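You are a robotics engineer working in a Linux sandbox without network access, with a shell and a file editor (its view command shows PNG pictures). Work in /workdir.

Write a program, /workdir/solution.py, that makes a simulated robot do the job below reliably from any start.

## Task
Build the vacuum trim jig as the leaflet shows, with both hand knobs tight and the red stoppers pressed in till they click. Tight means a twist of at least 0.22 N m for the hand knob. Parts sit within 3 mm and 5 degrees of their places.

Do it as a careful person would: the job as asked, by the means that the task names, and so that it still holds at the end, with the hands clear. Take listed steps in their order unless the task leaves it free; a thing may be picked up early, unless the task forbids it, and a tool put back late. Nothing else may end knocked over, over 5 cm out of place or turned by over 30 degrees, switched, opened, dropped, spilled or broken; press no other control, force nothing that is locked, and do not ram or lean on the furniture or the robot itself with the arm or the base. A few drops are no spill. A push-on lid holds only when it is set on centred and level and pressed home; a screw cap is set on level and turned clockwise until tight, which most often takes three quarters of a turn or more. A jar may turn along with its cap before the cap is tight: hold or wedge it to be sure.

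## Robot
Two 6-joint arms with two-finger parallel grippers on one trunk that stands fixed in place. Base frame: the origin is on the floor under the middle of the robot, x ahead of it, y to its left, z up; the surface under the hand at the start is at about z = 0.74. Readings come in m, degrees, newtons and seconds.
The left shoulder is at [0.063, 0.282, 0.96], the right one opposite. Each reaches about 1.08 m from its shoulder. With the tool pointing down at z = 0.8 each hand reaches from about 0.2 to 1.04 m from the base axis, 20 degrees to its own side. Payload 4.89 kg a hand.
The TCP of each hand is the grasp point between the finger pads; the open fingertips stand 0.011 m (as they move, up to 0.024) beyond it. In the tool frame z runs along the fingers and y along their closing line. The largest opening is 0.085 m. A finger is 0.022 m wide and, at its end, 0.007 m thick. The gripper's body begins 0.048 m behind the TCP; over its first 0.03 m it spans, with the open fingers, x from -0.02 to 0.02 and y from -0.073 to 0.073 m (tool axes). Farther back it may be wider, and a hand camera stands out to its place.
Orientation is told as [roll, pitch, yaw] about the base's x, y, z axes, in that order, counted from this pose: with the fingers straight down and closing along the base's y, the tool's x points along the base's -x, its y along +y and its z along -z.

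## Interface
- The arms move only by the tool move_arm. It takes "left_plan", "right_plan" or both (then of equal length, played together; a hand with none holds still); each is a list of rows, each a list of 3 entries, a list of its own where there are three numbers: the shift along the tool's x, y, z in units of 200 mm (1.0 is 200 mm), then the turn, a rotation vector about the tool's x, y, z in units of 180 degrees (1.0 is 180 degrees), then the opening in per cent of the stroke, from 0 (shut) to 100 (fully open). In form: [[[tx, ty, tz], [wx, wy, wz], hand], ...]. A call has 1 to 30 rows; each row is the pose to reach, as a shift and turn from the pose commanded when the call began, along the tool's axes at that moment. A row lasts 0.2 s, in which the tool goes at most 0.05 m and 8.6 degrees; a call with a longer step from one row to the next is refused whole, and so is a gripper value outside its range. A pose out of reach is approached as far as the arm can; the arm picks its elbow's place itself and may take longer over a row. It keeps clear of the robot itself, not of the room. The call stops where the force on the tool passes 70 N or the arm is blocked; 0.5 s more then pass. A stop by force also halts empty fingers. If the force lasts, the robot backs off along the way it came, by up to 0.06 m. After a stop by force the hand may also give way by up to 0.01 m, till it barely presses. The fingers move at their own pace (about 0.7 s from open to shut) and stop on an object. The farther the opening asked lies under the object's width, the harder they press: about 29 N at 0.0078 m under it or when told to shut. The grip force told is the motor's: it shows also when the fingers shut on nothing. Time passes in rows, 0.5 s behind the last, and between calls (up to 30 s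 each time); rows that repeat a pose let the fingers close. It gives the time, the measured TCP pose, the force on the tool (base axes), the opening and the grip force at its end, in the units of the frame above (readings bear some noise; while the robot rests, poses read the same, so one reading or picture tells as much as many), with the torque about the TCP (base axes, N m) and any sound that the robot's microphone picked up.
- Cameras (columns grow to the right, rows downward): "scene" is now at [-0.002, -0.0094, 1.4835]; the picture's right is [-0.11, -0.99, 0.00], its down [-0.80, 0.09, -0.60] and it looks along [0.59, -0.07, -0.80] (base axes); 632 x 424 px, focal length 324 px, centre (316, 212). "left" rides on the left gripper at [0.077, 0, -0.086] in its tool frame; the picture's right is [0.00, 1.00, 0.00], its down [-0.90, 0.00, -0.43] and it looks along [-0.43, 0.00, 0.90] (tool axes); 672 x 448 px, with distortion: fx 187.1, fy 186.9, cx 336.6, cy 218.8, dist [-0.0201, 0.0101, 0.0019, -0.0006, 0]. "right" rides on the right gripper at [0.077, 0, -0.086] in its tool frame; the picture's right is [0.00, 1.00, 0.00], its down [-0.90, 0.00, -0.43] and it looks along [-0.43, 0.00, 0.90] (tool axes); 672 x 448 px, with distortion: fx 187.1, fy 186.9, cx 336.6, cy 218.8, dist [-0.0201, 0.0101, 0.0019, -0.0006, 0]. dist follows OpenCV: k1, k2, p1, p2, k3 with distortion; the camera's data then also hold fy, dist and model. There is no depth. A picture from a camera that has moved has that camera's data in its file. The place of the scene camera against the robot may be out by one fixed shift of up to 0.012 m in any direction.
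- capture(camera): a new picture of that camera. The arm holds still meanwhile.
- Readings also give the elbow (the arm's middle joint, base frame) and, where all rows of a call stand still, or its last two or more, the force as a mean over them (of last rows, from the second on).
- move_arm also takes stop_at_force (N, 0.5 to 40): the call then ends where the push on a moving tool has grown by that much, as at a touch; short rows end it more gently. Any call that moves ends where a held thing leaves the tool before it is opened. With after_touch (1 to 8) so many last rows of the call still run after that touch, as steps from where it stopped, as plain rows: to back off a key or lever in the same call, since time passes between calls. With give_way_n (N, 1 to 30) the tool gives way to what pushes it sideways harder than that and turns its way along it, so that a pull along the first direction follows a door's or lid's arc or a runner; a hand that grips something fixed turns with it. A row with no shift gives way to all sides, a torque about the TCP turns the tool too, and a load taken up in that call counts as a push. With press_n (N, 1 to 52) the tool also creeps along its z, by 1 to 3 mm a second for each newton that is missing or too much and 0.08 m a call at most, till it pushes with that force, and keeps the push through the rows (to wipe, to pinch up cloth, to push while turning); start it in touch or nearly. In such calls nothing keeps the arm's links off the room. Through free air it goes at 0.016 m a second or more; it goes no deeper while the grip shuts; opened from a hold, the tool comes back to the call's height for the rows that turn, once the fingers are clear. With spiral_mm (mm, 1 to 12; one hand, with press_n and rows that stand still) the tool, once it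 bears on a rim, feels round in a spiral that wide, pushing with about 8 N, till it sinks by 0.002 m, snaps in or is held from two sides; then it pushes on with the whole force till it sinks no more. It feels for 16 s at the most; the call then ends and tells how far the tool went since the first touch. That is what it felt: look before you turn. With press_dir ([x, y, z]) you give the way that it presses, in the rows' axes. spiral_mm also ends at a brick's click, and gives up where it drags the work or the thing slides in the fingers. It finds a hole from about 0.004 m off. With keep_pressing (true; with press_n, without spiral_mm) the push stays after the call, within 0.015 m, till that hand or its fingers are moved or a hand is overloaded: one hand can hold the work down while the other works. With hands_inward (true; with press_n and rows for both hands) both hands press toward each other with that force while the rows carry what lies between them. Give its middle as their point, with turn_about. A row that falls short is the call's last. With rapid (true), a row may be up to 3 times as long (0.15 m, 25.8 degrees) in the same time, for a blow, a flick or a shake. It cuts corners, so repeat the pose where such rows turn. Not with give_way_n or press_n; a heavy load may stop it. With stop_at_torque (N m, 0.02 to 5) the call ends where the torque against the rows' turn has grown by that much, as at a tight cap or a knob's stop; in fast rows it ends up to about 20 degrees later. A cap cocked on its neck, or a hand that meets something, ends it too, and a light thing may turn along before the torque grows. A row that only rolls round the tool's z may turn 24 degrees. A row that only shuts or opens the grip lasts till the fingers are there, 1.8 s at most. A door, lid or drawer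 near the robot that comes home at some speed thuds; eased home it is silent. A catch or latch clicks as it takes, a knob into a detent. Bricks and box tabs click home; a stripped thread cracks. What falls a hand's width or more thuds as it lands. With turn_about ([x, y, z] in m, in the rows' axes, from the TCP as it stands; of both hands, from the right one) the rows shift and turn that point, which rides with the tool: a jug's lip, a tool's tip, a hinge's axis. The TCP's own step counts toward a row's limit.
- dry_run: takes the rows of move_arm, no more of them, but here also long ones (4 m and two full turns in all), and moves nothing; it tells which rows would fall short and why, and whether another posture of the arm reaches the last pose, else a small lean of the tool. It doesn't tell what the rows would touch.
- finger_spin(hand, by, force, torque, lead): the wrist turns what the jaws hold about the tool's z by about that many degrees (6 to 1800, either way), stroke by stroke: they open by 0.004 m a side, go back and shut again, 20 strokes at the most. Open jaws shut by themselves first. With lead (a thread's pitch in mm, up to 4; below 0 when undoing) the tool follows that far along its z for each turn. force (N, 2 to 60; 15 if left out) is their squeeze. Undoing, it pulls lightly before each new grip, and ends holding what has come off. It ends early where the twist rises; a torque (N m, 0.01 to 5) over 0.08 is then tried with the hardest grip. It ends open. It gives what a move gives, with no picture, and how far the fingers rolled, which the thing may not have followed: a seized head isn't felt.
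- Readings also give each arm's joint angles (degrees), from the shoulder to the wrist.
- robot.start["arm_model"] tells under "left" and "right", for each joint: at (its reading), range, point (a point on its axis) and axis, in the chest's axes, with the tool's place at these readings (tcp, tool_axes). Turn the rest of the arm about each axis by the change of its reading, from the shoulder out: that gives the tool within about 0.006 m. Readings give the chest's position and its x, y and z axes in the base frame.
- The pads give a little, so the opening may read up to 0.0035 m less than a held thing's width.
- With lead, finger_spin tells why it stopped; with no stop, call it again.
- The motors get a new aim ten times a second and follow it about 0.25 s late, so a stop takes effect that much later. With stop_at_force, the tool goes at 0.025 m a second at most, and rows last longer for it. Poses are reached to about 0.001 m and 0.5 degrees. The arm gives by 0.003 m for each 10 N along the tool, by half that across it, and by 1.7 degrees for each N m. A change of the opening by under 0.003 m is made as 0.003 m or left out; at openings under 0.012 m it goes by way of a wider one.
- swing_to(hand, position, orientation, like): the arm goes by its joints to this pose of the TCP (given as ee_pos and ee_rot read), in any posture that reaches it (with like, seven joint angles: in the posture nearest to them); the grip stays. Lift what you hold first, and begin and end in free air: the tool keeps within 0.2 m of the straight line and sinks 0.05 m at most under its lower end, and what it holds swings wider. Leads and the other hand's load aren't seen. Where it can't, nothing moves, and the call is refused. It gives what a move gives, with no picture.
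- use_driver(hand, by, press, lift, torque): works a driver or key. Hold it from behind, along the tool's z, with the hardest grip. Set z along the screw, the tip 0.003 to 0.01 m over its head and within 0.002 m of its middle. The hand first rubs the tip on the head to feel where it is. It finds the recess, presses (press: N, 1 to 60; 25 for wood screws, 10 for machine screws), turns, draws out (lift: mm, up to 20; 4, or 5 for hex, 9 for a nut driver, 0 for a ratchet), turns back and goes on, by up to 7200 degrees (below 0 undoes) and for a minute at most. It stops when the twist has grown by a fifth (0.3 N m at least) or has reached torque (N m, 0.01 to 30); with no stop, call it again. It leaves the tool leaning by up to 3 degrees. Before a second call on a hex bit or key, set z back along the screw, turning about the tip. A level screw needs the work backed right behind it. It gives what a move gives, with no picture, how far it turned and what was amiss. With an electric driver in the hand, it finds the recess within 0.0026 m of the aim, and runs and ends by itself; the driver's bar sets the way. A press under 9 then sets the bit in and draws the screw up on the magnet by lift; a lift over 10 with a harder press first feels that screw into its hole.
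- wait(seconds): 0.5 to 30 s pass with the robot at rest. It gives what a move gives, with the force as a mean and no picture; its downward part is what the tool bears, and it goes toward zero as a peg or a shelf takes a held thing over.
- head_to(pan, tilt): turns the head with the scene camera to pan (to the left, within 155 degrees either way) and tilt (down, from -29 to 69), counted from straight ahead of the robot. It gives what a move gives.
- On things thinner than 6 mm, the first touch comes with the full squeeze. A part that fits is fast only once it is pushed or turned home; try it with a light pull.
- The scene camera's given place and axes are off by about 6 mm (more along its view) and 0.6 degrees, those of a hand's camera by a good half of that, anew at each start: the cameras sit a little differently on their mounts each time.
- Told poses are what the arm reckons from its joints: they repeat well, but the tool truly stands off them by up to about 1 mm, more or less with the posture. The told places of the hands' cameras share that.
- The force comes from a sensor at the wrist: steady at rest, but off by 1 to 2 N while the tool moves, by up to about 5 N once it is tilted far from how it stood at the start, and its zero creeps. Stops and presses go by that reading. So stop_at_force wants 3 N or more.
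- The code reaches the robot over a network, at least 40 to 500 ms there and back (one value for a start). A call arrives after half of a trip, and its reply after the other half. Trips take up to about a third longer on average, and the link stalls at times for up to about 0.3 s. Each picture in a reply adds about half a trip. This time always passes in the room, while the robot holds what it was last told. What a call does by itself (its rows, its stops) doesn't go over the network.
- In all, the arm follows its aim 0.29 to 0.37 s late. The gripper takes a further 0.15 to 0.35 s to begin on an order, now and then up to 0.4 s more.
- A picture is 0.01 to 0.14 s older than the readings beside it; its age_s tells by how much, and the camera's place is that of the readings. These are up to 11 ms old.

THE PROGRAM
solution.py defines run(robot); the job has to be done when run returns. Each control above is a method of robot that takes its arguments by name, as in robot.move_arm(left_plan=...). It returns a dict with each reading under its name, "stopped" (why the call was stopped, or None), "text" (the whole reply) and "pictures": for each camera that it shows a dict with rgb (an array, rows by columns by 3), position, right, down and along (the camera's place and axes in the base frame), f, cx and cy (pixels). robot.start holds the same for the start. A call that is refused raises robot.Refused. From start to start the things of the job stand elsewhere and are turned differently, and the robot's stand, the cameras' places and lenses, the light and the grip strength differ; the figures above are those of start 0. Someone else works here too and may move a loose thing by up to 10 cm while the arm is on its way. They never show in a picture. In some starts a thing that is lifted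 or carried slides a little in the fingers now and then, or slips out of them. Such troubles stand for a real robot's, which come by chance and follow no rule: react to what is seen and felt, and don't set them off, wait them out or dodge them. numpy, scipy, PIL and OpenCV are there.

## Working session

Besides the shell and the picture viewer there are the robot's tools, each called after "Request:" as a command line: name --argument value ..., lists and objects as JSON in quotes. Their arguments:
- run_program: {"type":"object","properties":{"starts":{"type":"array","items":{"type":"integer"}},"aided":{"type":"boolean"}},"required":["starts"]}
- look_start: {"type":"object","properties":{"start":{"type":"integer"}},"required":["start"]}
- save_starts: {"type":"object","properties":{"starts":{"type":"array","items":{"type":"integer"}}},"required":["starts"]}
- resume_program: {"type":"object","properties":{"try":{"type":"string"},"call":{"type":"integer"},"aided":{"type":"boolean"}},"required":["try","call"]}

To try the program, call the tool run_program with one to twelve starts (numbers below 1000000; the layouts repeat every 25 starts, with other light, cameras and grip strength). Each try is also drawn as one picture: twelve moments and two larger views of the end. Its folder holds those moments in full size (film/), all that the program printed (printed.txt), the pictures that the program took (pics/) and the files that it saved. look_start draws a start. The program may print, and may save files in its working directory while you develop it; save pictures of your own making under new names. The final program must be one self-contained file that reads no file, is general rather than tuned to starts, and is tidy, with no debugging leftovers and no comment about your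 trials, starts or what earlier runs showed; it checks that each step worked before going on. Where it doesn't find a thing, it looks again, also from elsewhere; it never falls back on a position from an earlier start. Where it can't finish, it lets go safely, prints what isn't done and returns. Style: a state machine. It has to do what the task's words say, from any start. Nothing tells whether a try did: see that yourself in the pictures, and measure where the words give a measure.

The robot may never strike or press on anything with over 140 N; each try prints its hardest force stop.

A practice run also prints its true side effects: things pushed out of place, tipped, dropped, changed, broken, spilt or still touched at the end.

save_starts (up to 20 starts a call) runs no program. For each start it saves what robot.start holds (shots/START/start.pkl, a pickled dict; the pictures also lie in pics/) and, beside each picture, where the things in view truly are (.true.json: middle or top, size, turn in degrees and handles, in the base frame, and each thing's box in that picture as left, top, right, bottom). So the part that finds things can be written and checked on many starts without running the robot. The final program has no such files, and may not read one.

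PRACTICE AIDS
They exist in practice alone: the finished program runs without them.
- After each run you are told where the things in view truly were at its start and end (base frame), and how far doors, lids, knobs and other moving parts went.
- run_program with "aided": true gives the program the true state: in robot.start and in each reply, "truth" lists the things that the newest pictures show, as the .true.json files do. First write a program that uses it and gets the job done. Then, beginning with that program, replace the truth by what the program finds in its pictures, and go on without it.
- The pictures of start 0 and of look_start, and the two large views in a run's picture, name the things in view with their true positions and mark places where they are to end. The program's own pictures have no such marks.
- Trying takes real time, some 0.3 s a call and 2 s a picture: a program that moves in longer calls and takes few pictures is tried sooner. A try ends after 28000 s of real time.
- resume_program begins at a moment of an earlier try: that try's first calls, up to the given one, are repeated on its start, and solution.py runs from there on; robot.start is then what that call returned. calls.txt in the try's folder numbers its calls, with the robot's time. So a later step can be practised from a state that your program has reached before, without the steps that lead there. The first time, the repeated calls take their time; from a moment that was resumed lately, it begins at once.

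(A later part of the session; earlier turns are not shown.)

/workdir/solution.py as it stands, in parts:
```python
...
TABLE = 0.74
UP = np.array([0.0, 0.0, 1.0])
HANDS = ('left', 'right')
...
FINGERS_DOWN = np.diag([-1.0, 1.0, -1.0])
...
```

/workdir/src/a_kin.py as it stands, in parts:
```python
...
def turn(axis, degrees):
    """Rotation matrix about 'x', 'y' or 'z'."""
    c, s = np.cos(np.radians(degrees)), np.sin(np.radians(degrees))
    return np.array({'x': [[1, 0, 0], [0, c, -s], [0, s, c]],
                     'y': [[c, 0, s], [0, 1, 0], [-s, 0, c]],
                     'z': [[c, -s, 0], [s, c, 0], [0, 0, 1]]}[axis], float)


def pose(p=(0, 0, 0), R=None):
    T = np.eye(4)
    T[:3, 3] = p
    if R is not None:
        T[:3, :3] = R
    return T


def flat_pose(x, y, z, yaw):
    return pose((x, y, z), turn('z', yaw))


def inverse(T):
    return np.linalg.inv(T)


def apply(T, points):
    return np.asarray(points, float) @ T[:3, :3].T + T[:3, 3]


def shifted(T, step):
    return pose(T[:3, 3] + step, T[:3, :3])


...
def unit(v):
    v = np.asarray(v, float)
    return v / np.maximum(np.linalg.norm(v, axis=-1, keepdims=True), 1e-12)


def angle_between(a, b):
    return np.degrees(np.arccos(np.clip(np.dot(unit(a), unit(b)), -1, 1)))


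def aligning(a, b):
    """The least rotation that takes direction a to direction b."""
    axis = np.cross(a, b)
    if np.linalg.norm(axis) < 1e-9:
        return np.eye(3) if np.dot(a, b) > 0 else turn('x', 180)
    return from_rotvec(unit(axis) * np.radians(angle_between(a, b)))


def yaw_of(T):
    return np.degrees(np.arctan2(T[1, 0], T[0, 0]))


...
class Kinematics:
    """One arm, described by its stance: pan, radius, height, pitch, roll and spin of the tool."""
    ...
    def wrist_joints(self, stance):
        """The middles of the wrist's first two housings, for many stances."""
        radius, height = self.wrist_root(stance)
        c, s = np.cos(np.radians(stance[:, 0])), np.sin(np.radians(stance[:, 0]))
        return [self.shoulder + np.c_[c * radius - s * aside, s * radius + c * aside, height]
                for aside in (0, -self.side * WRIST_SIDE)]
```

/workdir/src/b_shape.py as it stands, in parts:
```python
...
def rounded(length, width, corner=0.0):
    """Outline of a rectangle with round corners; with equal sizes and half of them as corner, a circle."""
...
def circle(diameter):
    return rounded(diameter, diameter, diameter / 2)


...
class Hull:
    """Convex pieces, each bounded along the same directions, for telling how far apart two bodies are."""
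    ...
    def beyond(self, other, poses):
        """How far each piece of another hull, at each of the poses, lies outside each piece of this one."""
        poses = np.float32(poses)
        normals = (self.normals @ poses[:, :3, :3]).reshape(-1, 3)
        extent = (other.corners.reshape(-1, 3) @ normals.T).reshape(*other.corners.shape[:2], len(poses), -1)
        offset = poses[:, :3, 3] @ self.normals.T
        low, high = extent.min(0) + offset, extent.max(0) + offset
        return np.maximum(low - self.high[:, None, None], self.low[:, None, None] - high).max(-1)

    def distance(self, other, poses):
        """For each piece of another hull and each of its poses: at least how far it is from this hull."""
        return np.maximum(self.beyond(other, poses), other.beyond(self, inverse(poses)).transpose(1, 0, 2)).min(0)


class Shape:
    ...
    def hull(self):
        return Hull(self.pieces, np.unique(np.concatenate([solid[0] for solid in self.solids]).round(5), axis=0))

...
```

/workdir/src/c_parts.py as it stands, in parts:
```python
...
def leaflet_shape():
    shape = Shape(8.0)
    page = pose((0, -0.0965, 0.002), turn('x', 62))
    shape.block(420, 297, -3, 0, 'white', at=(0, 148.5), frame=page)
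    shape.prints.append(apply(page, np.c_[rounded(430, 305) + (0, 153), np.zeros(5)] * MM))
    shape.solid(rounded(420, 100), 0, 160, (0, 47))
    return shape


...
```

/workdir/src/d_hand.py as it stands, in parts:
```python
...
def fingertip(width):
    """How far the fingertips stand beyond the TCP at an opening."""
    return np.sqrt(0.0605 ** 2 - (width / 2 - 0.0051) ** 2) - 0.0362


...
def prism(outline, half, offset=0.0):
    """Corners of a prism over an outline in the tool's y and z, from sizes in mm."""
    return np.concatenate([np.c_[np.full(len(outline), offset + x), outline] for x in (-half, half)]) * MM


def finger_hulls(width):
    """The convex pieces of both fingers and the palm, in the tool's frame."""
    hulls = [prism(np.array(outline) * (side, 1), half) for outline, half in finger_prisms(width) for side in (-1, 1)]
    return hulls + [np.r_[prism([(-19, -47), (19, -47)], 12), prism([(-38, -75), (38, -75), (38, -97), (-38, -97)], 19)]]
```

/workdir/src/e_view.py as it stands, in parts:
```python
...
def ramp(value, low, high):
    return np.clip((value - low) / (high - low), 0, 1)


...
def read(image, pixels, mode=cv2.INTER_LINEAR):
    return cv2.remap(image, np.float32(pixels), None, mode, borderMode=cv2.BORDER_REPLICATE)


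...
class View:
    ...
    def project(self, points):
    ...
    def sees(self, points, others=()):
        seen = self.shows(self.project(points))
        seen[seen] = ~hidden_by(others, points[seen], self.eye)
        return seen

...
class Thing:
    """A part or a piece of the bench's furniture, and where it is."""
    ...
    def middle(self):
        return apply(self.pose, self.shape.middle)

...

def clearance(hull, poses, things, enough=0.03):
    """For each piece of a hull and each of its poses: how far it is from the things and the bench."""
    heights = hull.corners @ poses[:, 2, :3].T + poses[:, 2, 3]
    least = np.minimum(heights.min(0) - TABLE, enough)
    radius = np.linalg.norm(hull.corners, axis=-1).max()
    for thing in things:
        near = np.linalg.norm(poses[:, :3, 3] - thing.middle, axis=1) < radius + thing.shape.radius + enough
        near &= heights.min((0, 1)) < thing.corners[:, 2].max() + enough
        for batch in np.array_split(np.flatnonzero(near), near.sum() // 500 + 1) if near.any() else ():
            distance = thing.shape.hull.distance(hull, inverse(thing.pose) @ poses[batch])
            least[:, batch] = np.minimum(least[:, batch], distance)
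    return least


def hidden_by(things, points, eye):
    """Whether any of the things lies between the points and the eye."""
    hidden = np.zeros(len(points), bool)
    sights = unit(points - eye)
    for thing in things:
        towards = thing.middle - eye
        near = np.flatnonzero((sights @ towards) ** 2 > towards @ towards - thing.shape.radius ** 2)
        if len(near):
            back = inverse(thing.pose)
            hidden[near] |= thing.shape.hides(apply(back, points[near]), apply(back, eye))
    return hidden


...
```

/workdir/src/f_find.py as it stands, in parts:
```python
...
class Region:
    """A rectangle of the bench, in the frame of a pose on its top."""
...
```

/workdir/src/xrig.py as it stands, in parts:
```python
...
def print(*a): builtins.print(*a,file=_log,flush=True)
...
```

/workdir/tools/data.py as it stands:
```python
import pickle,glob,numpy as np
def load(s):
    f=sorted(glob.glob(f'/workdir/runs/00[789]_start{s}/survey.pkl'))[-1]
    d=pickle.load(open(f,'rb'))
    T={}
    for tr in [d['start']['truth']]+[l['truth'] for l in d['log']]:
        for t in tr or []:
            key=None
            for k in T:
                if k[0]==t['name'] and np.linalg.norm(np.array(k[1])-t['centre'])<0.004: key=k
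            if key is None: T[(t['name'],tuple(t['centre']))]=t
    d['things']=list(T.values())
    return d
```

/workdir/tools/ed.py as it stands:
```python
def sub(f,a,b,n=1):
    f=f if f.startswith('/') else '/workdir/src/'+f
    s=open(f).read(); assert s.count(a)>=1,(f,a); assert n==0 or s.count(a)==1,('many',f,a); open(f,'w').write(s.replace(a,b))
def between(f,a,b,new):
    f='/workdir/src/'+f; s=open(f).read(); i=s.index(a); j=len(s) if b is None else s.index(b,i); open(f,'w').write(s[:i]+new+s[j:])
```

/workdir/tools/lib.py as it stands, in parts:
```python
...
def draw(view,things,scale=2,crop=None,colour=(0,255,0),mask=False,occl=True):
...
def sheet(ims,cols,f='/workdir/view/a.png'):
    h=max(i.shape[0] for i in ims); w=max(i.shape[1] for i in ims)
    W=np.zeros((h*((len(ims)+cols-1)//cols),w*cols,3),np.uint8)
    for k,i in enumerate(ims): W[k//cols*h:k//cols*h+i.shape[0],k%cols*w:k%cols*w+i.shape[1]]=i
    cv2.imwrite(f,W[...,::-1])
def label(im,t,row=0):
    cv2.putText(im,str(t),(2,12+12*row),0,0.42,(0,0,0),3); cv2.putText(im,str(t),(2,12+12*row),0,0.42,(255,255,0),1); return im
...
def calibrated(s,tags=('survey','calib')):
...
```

```bash
cd /workdir; python3 - <<'E'
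import sys; sys.path.insert(0,'tools')
from ed import *
s=open('src/d_hand.py').read()
s+='''

@cache
def hand_hull(narrow, wide):
    """The hand as its fingers go from one opening to another, and the room that each of its pieces wants."""
    pieces = [np.r_[a, b] for a, b in zip(finger_hulls(narrow), finger_hulls(wide))]
    pieces += [np.concatenate([np.c_[circle(78)[::5], np.full(11, z)] for z in (-93, -300)]) * MM,
               prism(rounded(42, 100) + (0, -136), 14, -42), prism(rounded(52, 34) + (0, -100), 16, 83),
               prism(rounded(36, 40) + (0, -125), 25, 55)]
    wanted = np.array([0, 0, 0.3, 0.3, 2, 2, 3, 3, 2, 2, 3, 8, 6, 6, 8]) * MM
    return Hull(pieces, np.concatenate([np.roll(SIDES[1:8], k, 1) for k in range(3)])), wanted[:, None]


WRIST_HOUSING = Hull([0.068 * np.concatenate([np.roll(sign * SIDES[:8], k, 1) for k in range(3) for sign in (-1, 1)])], SIDES)
'''
open('src/d_hand.py','w').write(s)
open('src/h_plan.py','w').write('''

# ---------------------------------------------------------------- how to hold and move a part

FINGER_GAP = 0.0045
ROUND = ('ball', 'bushing', 'stopper', 'ring', 'dowel')
HALF_TURN = ('knob', 'baffle', 'plain wall', 'gasket', 'crown')

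# Opposite faces that the fingers can take (mm): width, turns about the part's z, how far they lie off its
# middle, half their length, bottom and top, and places along them.
GRIP_FACES = {
    'ball': [(16, [0], 0, 0, 14, 24, [0])],
    'bushing': [(24, [0], 0, 0, 15.5, 24, [0])],
    'stopper': [(18, [0], 0, 0, 9, 21, [0])],
    'ring': [(22, [0], 0, 0, 0, 10, [0])],
    'dowel': [(10, [0], 0, 0, 13, 34, [0])],
    'knob': [(12, [0], 0, 18, 16, 30, [0]), (44, [90], 0, 3, 14, 30, [0])],
    'long wall': [(16, [0, 180], 0, 100, 28, 63, [-45, -30, -18, 0, 18, 30, 45])],
    'hose wall': [(15, [90, 270], 0, 48, 30, 55, [-28, -22, 0, 22, 28])],
    'baffle': [(15, [90], 0, 48, 37, 55, [0])],
    'plain wall': [(15, [90], 0, 48, 30, 55, [-28, -22, 0, 22, 28])],
    'gasket': [(16, [0, 180], 52, 66, 0, 4, [-28, -22, 0, 22, 28])],
    'nest': [(42, [0, 180], 0, 38, 12, 28, [0])],
    'crown': [(42, [0], 0, 38, 0, 22, [0])],
}


def symmetric(kind, T):
    """All poses in which a part lies just as it does at this one."""
    turns = range(0, 360, 15 if kind in ROUND else 180 if kind in HALF_TURN else 360)
    poses = [T @ pose(R=turn('z', degrees)) for degrees in turns]
    if kind in TWO_ENDED:
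        poses += [S @ pose(2 * SHAPES[kind].middle, turn('x', 180)) for S in poses]
    return np.array(poses)


class Grasps:
    """The ways to hold a kind of part by one pair of faces: poses of the tool on the part, and how poor each is."""

    def __init__(self, kind, width, turns, off, half, low, high, places):
        self.width = width * MM
        self.opening = self.width + 2 * FINGER_GAP
        self.hull, self.wanted = hand_hull(self.width + 0.001, self.opening)
        face = np.array([(u, 0, z) for u in np.arange(-half, half + 1, 2) for z in np.arange(low + 0.5, high)]) * MM
        tip, tools, covered, lever = fingertip(self.width), [], [], []
        for tilt, place, aside, depth in product(range(-165, 181, 15), places, (-8, -4, 0, 4, 8)[::1 if half < 10 else 2],
                                                 range(-2, 21, 2)):
            tool = pose((place * MM, 0, (low + high) / 2 * MM), turn('y', tilt) @ FINGERS_DOWN)
            tools.append(tool @ pose((aside * MM, 0, depth * MM - tip)))
            x, _, z = apply(inverse(tools[-1]), face).T
            weight = ramp(np.minimum(0.011 - np.abs(x), np.minimum(tip - z, z - tip + 0.036)), 0, 0.003)
            covered.append(weight.sum())
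            lever.append(weight @ face[:, 0] / (weight.sum() + 1e-9))
        share = np.array(covered) / max(covered)
        self.cost = np.tile(4 * (1 - share) ** 2 + (np.array(lever) / 0.04) ** 2, len(turns))
        self.tools = np.concatenate([flat_pose(0, off * MM, 0, degrees) @ tools for degrees in turns])
        keep = (SHAPES[kind].hull.distance(self.hull, self.tools) >= self.wanted).all(0) & np.tile(share > 0.35, len(turns))
        self.cost, self.tools = self.cost[keep], self.tools[keep]


@cache
def grasps_of(kind):
    return [Grasps(kind, *faces) for faces in GRIP_FACES[kind]]


def hand_room(arm, hull, wanted, tools, obstacles):
    """The room that hand and wrist have to spare at each of the tool's poses."""
    room = (clearance(hull, tools, obstacles) - wanted).min(0)
    for joints in arm.kinematics.wrist_joints(arm.kinematics.stance(tools)):
        poses = np.tile(np.eye(4), (len(tools), 1, 1))
        poses[:, :3, 3] = joints
        room = np.minimum(room, clearance(WRIST_HOUSING, poses, obstacles)[0])
    return room


def strain(arm, grasps, tools, obstacles):
    """How awkward each of the tool's poses is for an arm; infinite where it can't be taken."""
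    stance = arm.kinematics.stance(tools)
    slack = np.minimum(arm.kinematics.slack(stance), arm.kinematics.slack(stance + (0, 0, 0.1, 0, 0, 0)))
    tilt = np.degrees(np.arccos(np.clip(-tools[:, 2, 2], -1, 1)))
    usable = (slack > 0) & (tilt < 64) & (np.abs(tools[:, 2, 1]) < 0.4)
    room = np.zeros(len(tools))
    room[usable] = hand_room(arm, grasps.hull, grasps.wanted, tools[usable], obstacles)
    cost = ((tilt / 42) ** 2 + 10 * tools[:, 2, 1] ** 2 + (stance[:, 5] / 165) ** 6 + 0.1 * (stance[:, 5] / 90) ** 2
            + ramp(slack, 0.015, 0) + ramp(room, 0.0045, 0.001) ** 2)
    return np.where(room > 0.001, cost, np.inf)


class Stop:
    """A place where a part is taken up or set down: for each arm and grasp, its best pose there and the cost."""

    def __init__(self, kind, poses, extras, arms, obstacles):
        self.ways = [(arm, grasps, k) for arm in arms for grasps in grasps_of(kind) for k in range(len(grasps.tools))]
        costs = []
        for arm, grasps in product(arms, grasps_of(kind)):
            tools = (poses[:, None] @ grasps.tools).reshape(-1, 4, 4)
            costs.append(strain(arm, grasps, tools, obstacles).reshape(len(poses), -1) + grasps.cost / 2)
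        costs = np.concatenate(costs, 1) + np.reshape(extras, (-1, 1))
        self.poses, self.best, self.cost = poses, costs.argmin(0), costs.min(0)


class Transfer:
    """The best way to take a part from one stop to another in one grasp."""

    def __init__(self, source, target):
        costs = source.cost + target.cost
        k = costs.argmin()
        self.cost = costs[k]
        self.arm, self.grasps, row = source.ways[k]
        self.grasp = self.grasps.tools[row]
        self.start, self.end, self.choice = source.poses[source.best[k]], target.poses[target.best[k]], target.best[k]


def resting_poses(kind):
    """The poses in which a part lies still on the bench, over the origin, and how unsafe each is."""
    poses, risks, shape = [], [], SHAPES[kind]
    for tilt in {'knob': (0, 102), 'stopper': (0, 69), 'ball': (0, 92), 'dowel': (0, 90)}.get(kind, (0,)):
        for yaw in range(0, 360 if tilt or kind not in HALF_TURN else 180, 360 if kind in ROUND and not tilt else 30):
            R = turn('z', yaw) @ turn('x', tilt)
            poses.append(pose(-R @ shape.middle * (1, 1, 0) - (shape.corners @ R[2]).min() * UP, R))
            risks.append({'ball': 2, 'dowel': 1}.get(kind, 0) * (tilt == 0))
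    return poses, risks


def free_spots(kind, region, obstacles, arms, count):
    """Places on the bench with much room for a part, far enough apart and in easy reach."""
    points = region.points(0.02).reshape(-1, 3)
    probe = Hull([np.array([[0, 0, 0.004], [0, 0, 0.05]])], SIDES)
    room = np.min([thing.shape.hull.distance(probe, inverse(thing.pose) @ np.array([pose(p) for p in points]))[0]
                   for thing in obstacles], axis=0)
    far = np.array([np.linalg.norm((points - arm.kinematics.shoulder)[:, :2], axis=1) for arm in arms])
    spots = []
    for distance in (*far, far.max(0)) * count:
        worth = np.minimum(room, SHAPES[kind].radius + 0.06) - 0.25 * np.maximum(distance - 0.62, 0)
        spots.append(points[worth.argmax()])
        room = np.where(np.linalg.norm(points - spots[-1], axis=1) < 0.07, 0, room)
    return spots


def relay_transfer(kind, source, target, arms, obstacles, region):
    """The first leg of the best way to the target on which the part is set down and taken anew, and its whole cost."""
    relays = []
    for spot in free_spots(kind, region, obstacles, arms, 2):
        for T, risk in zip(*resting_poses(kind)):
            T = shifted(T, spot)
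            if min(t.shape.hull.distance(SHAPES[kind].hull, inverse(t.pose) @ T[None]).min() for t in obstacles) > 0.012:
                relays.append(Stop(kind, symmetric(kind, T), 2 + risk, arms, obstacles))
    onward = np.array([(relay.cost + target.cost).min() for relay in relays])
    between = np.array([[(a.cost + b.cost).min() for b in relays] for a in relays])
    for _ in range(2 if relays else 0):
        onward = np.minimum(onward, (between + onward).min(1))
    legs = [(Transfer(source, relay), rest) for relay, rest in zip(relays, onward)]
    return min(((leg, leg.cost + rest) for leg, rest in legs), key=lambda way: way[1], default=(None, np.inf))
''')
E
cat > tools/t_plan.py <<'E'
from lib import *
class A:
    def __init__(s,h,st): s.hand=h; s.kinematics=Kinematics(h,st)
SEATS=[('ball',[(x,-66,11,0) for x in(-153,153)],6),('bushing',[(x,66,9.5,0) for x in(-153,153)],6),('long wall',[(0,52,17,180),(0,-52,17,0)],0),('hose wall',[(115,0,25,0)],0),('baffle',[(0,0,25,0)],0),('plain wall',[(-115,0,25,0)],0),('gasket',[(0,0,80,0)],6),('nest',[(0,0,84,0)],0),('ring',[(x,0,96,0) for x in(-80,80)],3),('knob',[(x,0,109,0) for x in(-80,80)],0),('dowel',[(x,0,100,0) for x in(-28,28)],3),('stopper',[(x,-32,87,0) for x in(-62,62)],3),('crown',[(0,0,112,0)],0)]
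for s in map(int,sys.argv[1:]):
    d=calibrated(s); t0=time.time(); arms=[A(h,d['start']) for h in HANDS]; arms=[a for a in arms if np.linalg.norm((a.kinematics.shoulder-d['base'][:3,3])[:2])<0.97]
    W=[Thing(*k) for f in('big','small') for k in pickle.load(open(f'/workdir/view/{f}{s}.pkl','rb'))]; loose=list(W); line=''
    reg=Region(d['bench'],(-0.42,0.42),(-0.225,0.2))
    for kind,seats,lift in SEATS:
        seats=[d['base']@flat_pose(*np.array(x[:3])*MM,x[3]) for x in seats]
        for th in [t for t in loose if t.kind==kind]:
            for hop in range(4):
                obs=[t for t in W if t is not th]; lifts=range(0,lift+1,3) if kind!='gasket' else (4,6)
                opts=[(i,l,S) for i,G in enumerate(seats) for l in lifts for S in symmetric(kind,shifted(G,l*MM*UP)) if S[2,2]>0]
                src=Stop(kind,symmetric(kind,th.pose),0,arms,obs); dst=Stop(kind,np.array([o[2] for o in opts]),[0.15*o[1] for o in opts],arms,obs)
                tr=Transfer(src,dst); cost=tr.cost; relay=False
                if cost>7:
                    leg,c=relay_transfer(kind,src,dst,arms,obs,reg)
                    if c<cost: tr,cost,relay=leg,c,True
                tl=lambda T:angle_between((T@tr.grasp)[:3,2],-UP)
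                if cost>3.2 or hop: line+=' | %s %s %.1f t%.0f/%.0f'%(kind,tr.arm.hand[0],cost,tl(tr.start),tl(tr.end))+(' R%.0f>%.0f'%(angle_between(tr.start[:3,2],UP),angle_between(tr.end[:3,2],UP)) if relay else '')
                if not np.isfinite(cost): line+=' src %.1f dst %.1f'%(src.cost.min(),dst.cost.min()); th.pose=seats.pop(0); break
                if relay: th.pose=tr.end; continue
                th.pose=seats.pop(opts[tr.choice][0]); break
    print(s,'%.0fs'%(time.time()-t0),line,flush=True)
E
cd tools; export OMP_NUM_THREADS=1 OPENBLAS_NUM_THREADS=1; python3 - <<'E'
from lib import *
for k in GRIP_FACES:
    t=time.time(); print(k,[len(g.tools) for g in grasps_of(k)],'%.1f'%(time.time()-t),end='; ')
E
timeout 500 python3 t_plan.py 0 & timeout 500 python3 t_plan.py 3; wait
```

```text
ball [1192] 0.1; bushing [1200] 0.0; stopper [1226] 0.0; ring [1196] 0.0; dowel [1226] 0.0; knob [141, 1222] 0.1; long wall [2526] 0.6; hose wall [2912] 0.3; baffle [205] 0.0; plain wall [1739] 0.2; gasket [3524] 0.3; nest [50] 0.0; crown [541] 0.0; 0 120s  | ball r 12.3 t32/60 R92>0 | ball l 0.7 t0/0 | long wall l 4.8 t15/15 R0>0 | long wall r 0.5 t0/0 | gasket l inf t165/165 src 0.9 dst 1.4 | knob l 5.4 t57/45 | knob r 9.4 t3/3 R102>102 | knob l 4.9 t57/45
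3 144s  | long wall l 5.4 t30/30 R0>0 | long wall r 0.1 t0/0 | gasket l inf t165/165 src 1.2 dst 1.4 | knob l 10.7 t12/12 R88>102 | knob r 4.8 t42/60 | knob l 4.9 t57/45 | stopper l inf t15/165 src 0.5 dst 0.5 | stopper l inf t165/165 src 0.0 dst inf
```

```bash
cd /workdir; python3 - <<'E'
import sys; sys.path.insert(0,'tools')
from ed import *
between('e_view.py','def clearance(','def hidden_by','''def clearance(hull, poses, things, enough=0.015):
    """For each piece of a hull and each of its poses: how far it is from the things and the bench, up to enough."""
    least = np.zeros((hull.corners.shape[1], len(poses)))
    for first in range(0, len(poses), 1000):
        batch, part = poses[first:first + 1000], least[:, first:first + 1000]
        extent = hull.corners @ np.float32(batch[:, :3, :3]).transpose(2, 1, 0).reshape(3, -1)
        low, high = (bound.reshape(-1, 3, len(batch)) + batch[:, :3, 3].T for bound in (extent.min(0), extent.max(0)))
        part[:] = np.minimum(low[:, 2] - TABLE, enough)
        for thing in things:
            corners = thing.corners[..., None]
            near = ((low < corners.max(0) + enough) & (high > corners.min(0) - enough)).all(1).any(0)
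            if near.any():
                part[:, near] = np.minimum(part[:, near], thing.shape.hull.distance(hull, inverse(thing.pose) @ batch[near]))
    return least


''')
sub('h_plan.py',"""        for tilt, place, aside, depth in product(range(-165, 181, 15), places, (-8, -4, 0, 4, 8)[::1 if half < 10 else 2],
                                                 range(-2, 21, 2)):
""","""        tilts = range(-165, 181, 15) if kind in SMALL else range(-30, 31, 10)
        for tilt, place, aside, depth in product(tilts, places, (-9, -6, -3, 0, 3, 6, 9) if half < 10 else (0,), range(0, 17, 2)):
""")
sub('h_plan.py',"""        for arm, grasps in product(arms, grasps_of(kind)):
            tools = (poses[:, None] @ grasps.tools).reshape(-1, 4, 4)
            costs.append(strain(arm, grasps, tools, obstacles).reshape(len(poses), -1) + grasps.cost / 2)
""","""        for arm, grasps in product(arms, grasps_of(kind)):
            upward = np.einsum('pi,gij->jpg', poses[:, 2, :3], grasps.tools[:, :3, :3])
            row, column = np.nonzero((upward[2] < -0.44) & (np.abs(upward[1]) < 0.4))
            costs.append(np.full(upward.shape[1:], np.inf))
            costs[-1][row, column] = strain(arm, grasps, poses[row] @ grasps.tools[column], obstacles) + grasps.cost[column] / 2
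""")
sub('h_plan.py',"    usable = (slack > 0) & (tilt < 64) & (np.abs(tools[:, 2, 1]) < 0.4)\n","    usable = (slack > 0) & (tools[:, 2, 3] + fingertip(grasps.width) * tools[:, 2, 2] - 0.011 * np.abs(tools[:, 2, 0]) > TABLE)\n")
sub('h_plan.py',"                relays.append(Stop(kind, symmetric(kind, T), 2 + risk, arms, obstacles))\n","""                drops = (0, 4, 8) if T[2, 2] < 0.9 else (0, 4) if kind == 'gasket' else (0,)
                relays.append((Stop(kind, symmetric(kind, T), 1 + risk, arms, obstacles), drops))
""")
between('h_plan.py',"def relay_transfer(",None,'''def relay_transfer(kind, source, target, arms, obstacles, region):
    """The first leg of the best way to the target on which the part is set down and taken anew, and its whole cost."""
    arrivals, departures = [], []
    for spot in free_spots(kind, region, obstacles, arms, 2):
        for T, risk in zip(*resting_poses(kind)):
            T = shifted(T, spot)
            if min(t.shape.hull.distance(SHAPES[kind].hull, inverse(t.pose) @ T[None]).min() for t in obstacles) > 0.012:
                departures.append(Stop(kind, symmetric(kind, T), 1 + risk, arms, obstacles))
                dropped = kind in ROUND and T[2, 2] < 0.9 or kind == 'gasket'
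                arrivals.append(Stop(kind, symmetric(kind, shifted(T, 0.007 * UP)), 2, arms, obstacles) if dropped
                                else departures[-1])
    onward = np.array([(stop.cost + target.cost).min() for stop in departures])
    between = np.array([[(a.cost + b.cost).min() for b in arrivals] for a in departures])
    for _ in range(2 if arrivals else 0):
        onward = np.minimum(onward, (between + onward).min(1))
    legs = [(Transfer(source, stop), rest) for stop, rest in zip(arrivals, onward)]
    return min(((leg, leg.cost + rest) for leg, rest in legs), key=lambda way: way[1], default=(None, np.inf))
''')
sub('/workdir/tools/t_plan.py',"('ball',[(x,-66,11,0) for x in(-153,153)],6)","('ball',[(x,-66,11,0) for x in(-153,153)],9)")
sub('/workdir/tools/t_plan.py',"(4,6)","(4,7,10,13)")
sub('/workdir/tools/t_plan.py',"if relay: th.pose=tr.end; continue","if relay: th.pose=tr.end; th.pose=shifted(th.pose,(TABLE-th.corners[:,2].min())*UP); continue")
E
cd tools; export OMP_NUM_THREADS=1 OPENBLAS_NUM_THREADS=1; python3 - <<'E'
from lib import *
for k in GRIP_FACES:
    t=time.time(); print(k,[len(g.tools) for g in grasps_of(k)],'%.1f'%(time.time()-t),end='; ')
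E
timeout 500 python3 -m cProfile -s tottime t_plan.py 0 | head -18 & timeout 500 python3 t_plan.py 3; wait
```

```text
ball [1324] 0.1; bushing [1324] 0.1; stopper [1374] 0.1; ring [1329] 0.0; dowel [1366] 0.0; knob [13, 1354] 0.1; long wall [854] 0.0; hose wall [540] 0.0; baffle [63] 0.0; plain wall [315] 0.0; gasket [580] 0.0; nest [46] 0.0; crown [63] 0.0; 3 37s  | long wall l 3.5 t30/30 R0>0 | long wall r 0.2 t10/10 | gasket l inf t30/30 src 0.8 dst 1.0 | knob l 8.5 t12/12 R88>102 | knob l 4.6 t57/45 | knob l 4.6 t57/45 | stopper l inf t15/165 src 0.5 dst 0.5 | stopper l inf t165/165 src 0.0 dst inf
0 42s  | ball r 8.3 t2/2 R92>92 | ball l 5.2 t62/30 | long wall l 0.5 t10/10 | knob r 5.4 t42/60 | knob r 7.0 t3/3 R102>102 | knob l 4.6 t57/45
         5606280 function calls (5588510 primitive calls) in 43.003 seconds

   Ordered by: internal time

   ncalls  tottime  percall  cumtime  percall filename:lineno(function)
   699360   19.626    0.000   19.626    0.000 {method 'reduce' of 'numpy.ufunc' objects}
    42112   12.956    0.000   31.514    0.001 b_shape.py:54(beyond)
     2580    2.488    0.001   37.606    0.015 e_view.py:192(clearance)
    53361    1.400    0.000    1.805    0.000 _linalg.py:557(inv)
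      860    1.388    0.002    1.388    0.002 {built-in method numpy._core._multiarray_umath.c_einsum}
     1720    0.510    0.000    0.579    0.000 a_kin.py:104(stance)
      316    0.461    0.001   41.605    0.132 h_plan.py:92(__init__)
   110156    0.438    0.000    0.460    0.000 a_kin.py:42(apply)
     2580    0.327    0.000    0.327    0.000 a_kin.py:123(wrist_root)
      860    0.260    0.000   39.109    0.045 h_plan.py:76(strain)
    21056    0.187    0.000   33.187    0.002 b_shape.py:63(distance)
    12861    0.135    0.000    0.139    0.000 e_view.py:198(<genexpr>)
```

```bash
cd /workdir; python3 - <<'E'
import sys; sys.path.insert(0,'tools')
from ed import *
between('b_shape.py','        poses = np.float32(poses)\n','    def distance','''        poses = np.float32(poses)
        normals = self.normals @ poses[:, :3].transpose(2, 1, 0)
        extent = (other.corners.reshape(-1, 3) @ normals[:3].reshape(3, -1)).reshape(*other.corners.shape[:2], -1, len(poses))
        low, high = extent.min(0) + normals[3], extent.max(0) + normals[3]
        return np.maximum(low - self.high[:, None, :, None], self.low[:, None, :, None] - high).max(2)

''')
sub('h_plan.py',"[-28, -22, 0, 22, 28])],\n    'nest'","[-51, -38, -24, 0, 24, 38, 51])],\n    'nest'")
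sub('/workdir/tools/t_plan.py',"    print(s,","    print(s,")
E
cd tools; export OMP_NUM_THREADS=1 OPENBLAS_NUM_THREADS=1; (timeout 560 python3 t_plan.py 0 2 4 6 8 10 12 14 16 18 20 22 24 > /tmp/a.txt 2>&1 &  timeout 560 python3 t_plan.py 1 3 5 7 9 11 13 15 17 19 21 23 > /tmp/b.txt 2>&1; wait); cat /tmp/a.txt /tmp/b.txt | sort -n
```

```text
0 23s  | ball r 8.3 t2/2 R92>92 | ball l 5.2 t62/30 | long wall l 0.5 t10/10 | knob r 5.4 t42/60 | knob r 7.0 t3/3 R102>102 | knob l 4.6 t57/45
1 10s  | knob l 4.9 t57/45 | knob l inf t98/45 src inf dst 0.0
2 18s  | gasket l 3.8 t30/30 | ring l inf t90/165 src 0.0 dst 0.6 | knob l 7.0 t3/3 R102>102 | knob l 4.6 t57/45 | knob l 4.5 t57/45
3 21s  | long wall l 3.5 t30/30 R0>0 | long wall r 0.2 t10/10 | gasket l inf t30/30 src 0.8 dst 1.0 | knob l 8.5 t12/12 R88>102 | knob l 4.6 t57/45 | knob l 4.6 t57/45 | stopper l inf t15/165 src 0.5 dst 0.5 | stopper l inf t165/165 src 0.0 dst inf
4 10s  | knob l inf t98/45 src inf dst 0.0 | knob l 4.5 t57/45
5 17s  | gasket l 3.9 t30/30 | knob l inf t98/45 src inf dst 0.0 | knob l 6.9 t3/3 R102>102 | knob l 4.6 t57/45
6 19s  | knob r 7.0 t3/3 R102>102 | knob l 4.6 t57/45 | knob l 5.6 t57/45
7 14s  | gasket l 3.2 t30/30 | knob l 4.7 t57/45 | knob l inf t88/45 src inf dst 0.1
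8 16s  | plain wall l 0.9 t10/10 | gasket l 3.5 t30/30 | knob r 5.2 t42/60 | knob l inf t90/45 src inf dst 0.1
9 17s  | knob l inf t98/45 src inf dst 0.0 | knob r 7.2 t3/3 R102>102 | knob l 4.6 t57/45
10 18s  | knob r 11.1 t15/63 R180>102 | knob r 4.6 t57/45 | knob l inf t98/45 src inf dst 0.0
11 17s  | knob r 4.6 t57/45 | knob l 7.3 t3/3 R102>102 | knob l 4.6 t57/45
12 29s  | long wall r 0.1 t10/10 | gasket l 3.5 t30/30 | knob r 7.0 t3/3 R102>102 | knob l 4.6 t57/45 | dowel l inf t147/165 src inf dst 0.2 | stopper l inf t110/165 src inf dst 0.5
13 18s  | gasket l 3.7 t30/30 | knob l 11.3 t15/63 R180>102 | knob l 4.7 t57/45 | knob l inf t88/45 src inf dst 0.0
14 24s  | knob l 8.6 t12/12 R89>102 | knob l 4.6 t57/45 | knob l inf t112/45 src inf dst 0.0 | dowel l 5.7 t63/30
15 19s  | knob l 11.2 t15/63 R180>102 | knob l 4.7 t57/45 | knob l 4.5 t57/45
16 31s  | bushing r 3.2 t30/30 | long wall r 0.0 t0/0 | long wall l 3.4 t30/30 R0>0 | long wall r 0.1 t0/0 | plain wall l 0.9 t20/20 | gasket l 7.3 t30/30 | knob l inf t135/45 src 0.3 dst 0.0 | knob l inf t96/45 src inf dst 0.0 | dowel l inf t165/165 src inf dst 0.2 | stopper l inf t107/165 src inf dst 1.0
17 19s  | gasket l inf t30/30 src inf dst 1.0 | ring l inf t165/165 src inf dst 0.6 | knob l 7.0 t3/3 R102>102 | knob l 4.6 t57/45 | knob l inf t98/45 src inf dst 0.0
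18 17s  | bushing l 4.3 t62/15 | knob r 5.1 t42/60 | knob l inf t123/45 src inf dst 0.0
19 20s  | knob r 8.9 t2/12 R92>102 | knob l 4.6 t57/45 | knob r 4.7 t57/45
20 21s  | knob l 4.6 t57/45
21 17s  | long wall l 5.0 t30/30 R0>0 | long wall l 0.5 t20/20 | baffle l 0.1 t0/0 | plain wall r 5.1 t30/30 R0>0 | plain wall l 0.9 t10/10 | gasket l 6.4 t30/30 | knob l 12.3 t15/63 R180>102 | knob r 4.7 t57/45 | knob l inf t113/45 src inf dst 0.1
22 21s  | bushing l inf t103/165 src 0.6 dst 1.0 | long wall l inf t30/30 src inf dst 0.0 | gasket l 4.4 t30/30 | knob l 10.6 t13/63 R178>102 | knob l 4.6 t57/45 | knob l 7.1 t3/3 R102>102 | knob l 4.6 t57/45
23 18s  | gasket l 4.1 t30/30 | knob l 4.0 t37/60 | knob l inf t101/45 src inf dst 0.0
24 16s  | bushing l 4.8 t47/30 | long wall r 0.1 t10/10 | gasket l inf t30/30 src 3.0 dst 1.0 | knob l inf t98/45 src inf dst 0.0 | knob l inf t123/45 src inf dst 0.0
```

```bash
cd /workdir/tools; python3 - <<'E'
from ed import *
sub('/workdir/tools/t_plan.py',"if not np.isfinite(cost): line+=","if not np.isfinite(cost): BAD.append((s,th.kind,th.pose.copy(),[(t.kind,t.pose.copy()) for t in obs])); pickle.dump(BAD,open('/workdir/view/bad%d.pkl'%(s%2),'wb')); line+=")
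sub('/workdir/tools/t_plan.py',"class A:","BAD=[]\nclass A:")
E
export OMP_NUM_THREADS=1 OPENBLAS_NUM_THREADS=1; (timeout 560 python3 t_plan.py 2 4 8 10 12 14 16 18 22 24 > /tmp/a.txt 2>&1 &  timeout 560 python3 t_plan.py 1 3 5 7 9 13 17 21 23 > /tmp/b.txt 2>&1; wait); cat > t_bad.py <<'E'
from lib import *
ims=[]
for s,kind,T,obs in sorted(pickle.load(open('/workdir/view/bad0.pkl','rb'))+pickle.load(open('/workdir/view/bad1.pkl','rb')),key=lambda b:b[0]):
    d=calibrated(s); th=Thing(kind,T); obs=[Thing(*o) for o in obs]
    v=min([v for v in d['views'] if v.sees(th.middle[None])[0]],key=lambda v:np.linalg.norm((v.eye-th.middle)[:2])); uv=v.project(th.middle); r=50 if kind in SMALL else 150
    ims.append(label(draw(v,[th]+obs,150/r,(*(uv-r),*(uv+r)),colour=(255,0,255)),f'{s} {kind} {angle_between(T[:3,2],UP):.0f} {th.middle[:2].round(2)}'))
sheet(ims,6)
E
python3 t_bad.py
```

```text
(no output)
```

View /workdir/view/a.png

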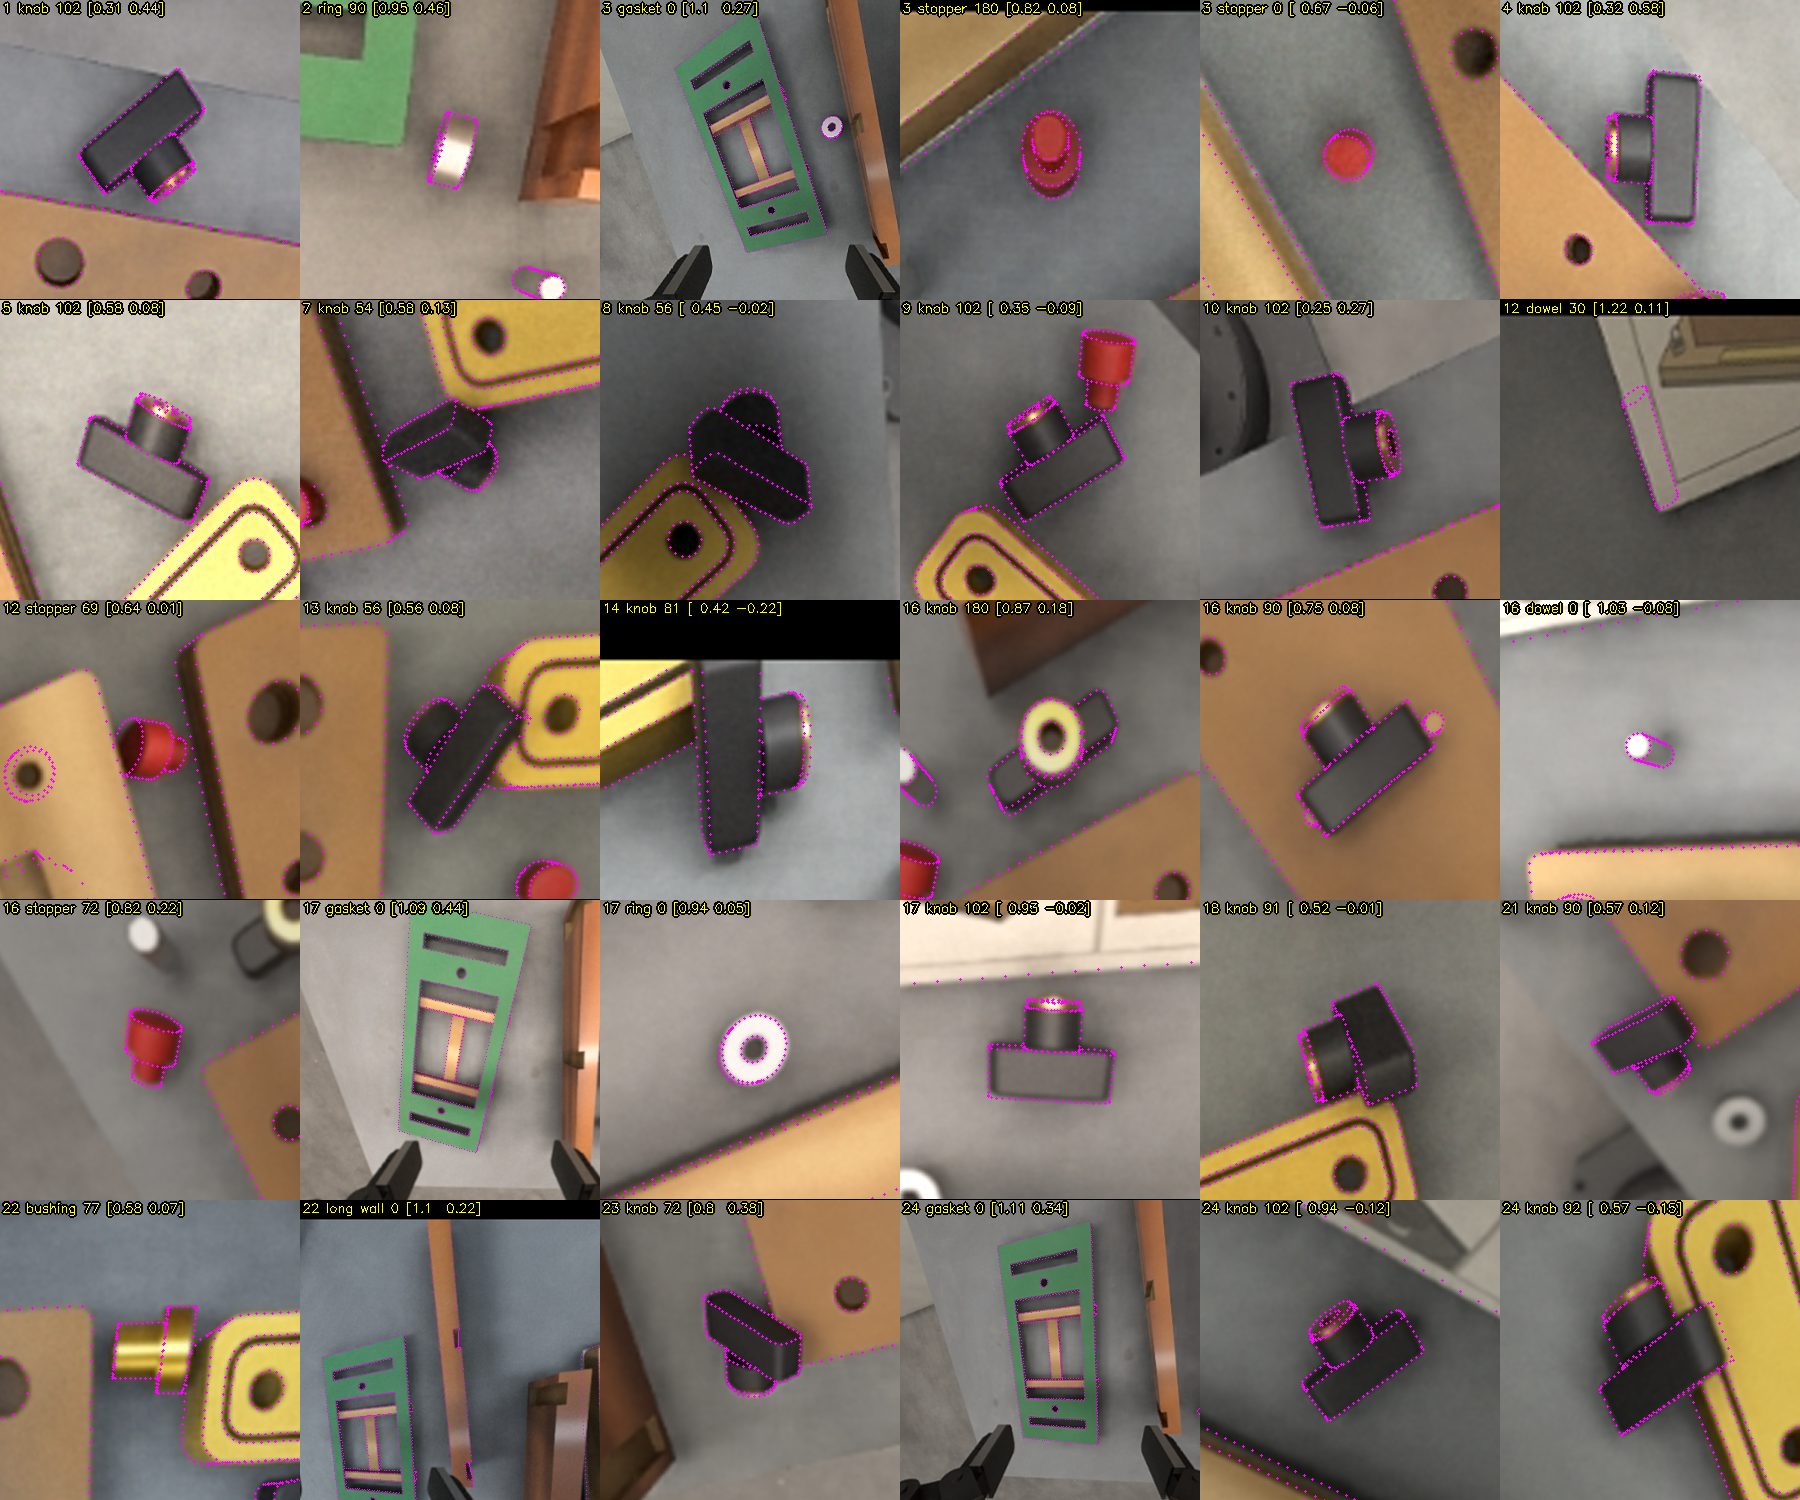

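```bash
cd /workdir; python3 - <<'E'
import sys; sys.path.insert(0,'tools')
from ed import *
between('h_plan.py','FINGER_GAP =','def symmetric','''LEAST_GAP, WIDEST_GAP = 0.003, 0.007
ROUND = ('ball', 'bushing', 'stopper', 'ring', 'dowel')
HALF_TURN = ('knob', 'baffle', 'plain wall', 'gasket', 'crown')


def faces(width, half, low, high, turns=(0,), places=(0,), frame=np.eye(4)):
    """Opposite faces that the fingers can take, square to y (mm): their length, bottom and top, and places on them."""
    return width, half, low, high, places, [frame @ pose(R=turn('z', degrees)) for degrees in turns]


GRIP_FACES = {
    'ball': [faces(16, 0, 14, 24)],
    'bushing': [faces(24, 0, 15.5, 24)],
    'stopper': [faces(18, 0, 9, 21)],
    'ring': [faces(22, 0, 0, 10)],
    'dowel': [faces(10, 0, 13, 34)],
    'knob': [faces(12, 18, 17, 30, places=(-12, 0, 12)), faces(44, 3, 14, 30, [90]),
             faces(30, 6, -5, 5, [0, 180], frame=pose((0, 0, 0.015), turn('x', 90)))],
    'long wall': [faces(16, 110, 33, 63, [0, 180], (-80, -60, -40, -20, 0, 20, 40, 60, 80))],
    'hose wall': [faces(15, 48, 30, 55, [90, 270], (-28, -22, 0, 22, 28))],
    'baffle': [faces(15, 48, 37, 55, [90])],
    'plain wall': [faces(15, 48, 30, 55, [90], (-28, -22, 0, 22, 28))],
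    'gasket': [faces(16, 66, 0, 4, [0, 180], (-51, -38, -24, 0, 24, 38, 51), pose((0, 0.052, 0)))],
    'nest': [faces(42, 38, 12, 28, [0, 180])],
    'crown': [faces(42, 38, 0, 22)],
}


''')
between('h_plan.py','    def __init__(self, kind, width, turns','        face = np','''    def __init__(self, kind, width, half, low, high, places, frames):
        self.width = width * MM
        self.hull, self.wanted = hand_hull(self.width + 0.001, self.width + 2 * LEAST_GAP)
''')
sub('h_plan.py',"else range(-30, 31, 10)","else range(-50, 51, 10)")
sub('h_plan.py',"len(turns))\n        self.tools = np.concatenate([flat_pose(0, off * MM, 0, degrees) @ tools for degrees in turns])","len(frames))\n        self.tools = np.concatenate([frame @ tools for frame in frames])")
sub('h_plan.py',"np.tile(share > 0.35, len(turns))","np.tile(share > 0.3, len(frames))")
sub('h_plan.py',"(np.abs(upward[1]) < 0.4))","(np.abs(upward[1]) < 0.6))")
sub('h_plan.py',"ramp(room, 0.0045, 0.001) ** 2)\n    return np.where(room > 0.001,","1.5 * ramp(room, 0.005, 0.0008) ** 3)\n    return np.where(room > 0.0008,")
sub('h_plan.py',"{'knob': (0, 102), 'stopper': (0, 69), 'ball': (0, 92), 'dowel': (0, 90)}.get(kind, (0,))","RESTING_TILTS.get(kind, (0,))")
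sub('h_plan.py',"range(0, 360 if tilt or kind not in HALF_TURN else 180, 360 if kind in ROUND and not tilt else 30)","range(0, 360 if tilt % 180 or kind not in HALF_TURN else 180, 360 if kind in ROUND and not tilt % 180 else 30)")
sub('h_plan.py',"""                dropped = kind in ROUND and T[2, 2] < 0.9 or kind == 'gasket'
                arrivals.append(Stop(kind, symmetric(kind, shifted(T, 0.007 * UP)), 2, arms, obstacles) if dropped
                                else departures[-1])
""","""                arrivals.append(departures[-1])
                if kind in ROUND and abs(T[2, 2]) < 0.9:
                    level = pose(T[:3, 3] * (1, 1, 0) + (TABLE + 0.018) * UP, turn('z', yaw_of(T)) @ turn('x', 90))
                    poses = np.r_[symmetric(kind, T), symmetric(kind, level)]
                    arrivals[-1] = Stop(kind, poses, np.repeat([1, 3], len(poses) // 2), arms, obstacles)
""")
sub('/workdir/tools/t_plan.py',"for x in(-80,80)],3)","for x in(-80,80)],12)")
sub('/workdir/tools/t_plan.py',"for x in(-62,62)],3)","for x in(-62,62)],6)")
sub('/workdir/tools/t_plan.py',"if relay: th.pose=tr.end;","if relay: th.pose=tr.end; th.pose=th.pose if th.kind not in('stopper','bushing') or abs(th.pose[2,2])>0.1 else th.pose@pose(R=aligning(UP,unit(UP+0.3*th.pose[2,:3])));")
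sub('c_parts.py',"rounded(430, 305) + (0, 153)","rounded(460, 320) + (0, 155)")
E
cat > tools/t_why.py <<'E'
from lib import *
class A:
    def __init__(s,h,st): s.hand=h; s.kinematics=Kinematics(h,st)
NAMEP=['pad']*2+['back']*2+['knuckle']*2+['outer']*2+['inner']*2+['palm','body','box','cam','bracket']
for s,kind,T,obs in sorted(pickle.load(open('/workdir/view/bad0.pkl','rb'))+pickle.load(open('/workdir/view/bad1.pkl','rb')),key=lambda b:b[0]):
    d=load(s); arms=[A(h,d['start']) for h in HANDS]; obs=[Thing(*o) for o in obs]; src=Stop(kind,symmetric(kind,T),0,arms,obs)
    line='%d %s %.0f src %.1f'%(s,kind,angle_between(T[:3,2],UP),src.cost.min())
    if not np.isfinite(src.cost.min()):
      for arm,g in product(arms,grasps_of(kind)):
        tools=(symmetric(kind,T)[:,None]@g.tools).reshape(-1,4,4); st=arm.kinematics.stance(tools)
        tools=tools[(arm.kinematics.slack(st)>0)&(tools[:,2,2]<-0.44)&(abs(tools[:,2,1])<0.6)]
        if not len(tools): continue
        k=hand_room(arm,g.hull,g.wanted,tools,obs).argmax()
        lim=min([((clearance(g.hull,tools[k:k+1],[t])-g.wanted).min(),t.kind,NAMEP[(clearance(g.hull,tools[k:k+1],[t])-g.wanted).argmin()]) for t in obs])
        line+=' | %s w%.0f t%.0f %.1f %s %s'%(arm.hand[0],g.width*1e3,angle_between(tools[k,:3,2],-UP),lim[0]*1e3,lim[1],lim[2])
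    print(line)
E
cd tools; export OMP_NUM_THREADS=1 OPENBLAS_NUM_THREADS=1; python3 t_why.py
```

```text
1 knob 102 src 2.7
2 ring 90 src 0.0
3 gasket 0 src 1.0
3 stopper 180 src 0.5
3 stopper 0 src 0.0
4 knob 102 src inf | l w44 t27 -2.6 baffle pad | l w30 t19 -2.3 rack back
5 knob 102 src 1.2
7 knob 54 src 6.5
8 knob 56 src 4.9
9 knob 102 src 1.0
10 knob 102 src 1.1
12 dowel 30 src inf
12 stopper 69 src inf | l w18 t28 -0.6 baffle pad | r w18 t28 -0.6 baffle pad
13 knob 56 src 4.5
14 knob 81 src 0.3
16 knob 180 src 0.3
16 knob 90 src 0.2
16 dowel 0 src inf | r w10 t45 7.0 baffle body
16 stopper 72 src inf | l w18 t30 1.0 rack back | r w18 t33 -4.4 rack back
17 gasket 0 src 2.4
17 ring 0 src 3.6
17 knob 102 src 1.7
18 knob 91 src 0.1
21 knob 90 src 0.0
22 bushing 77 src 0.4
22 long wall 0 src 1.7
23 knob 72 src 2.4
24 gasket 0 src 1.6
24 knob 102 src 1.2
24 knob 92 src 0.1
```

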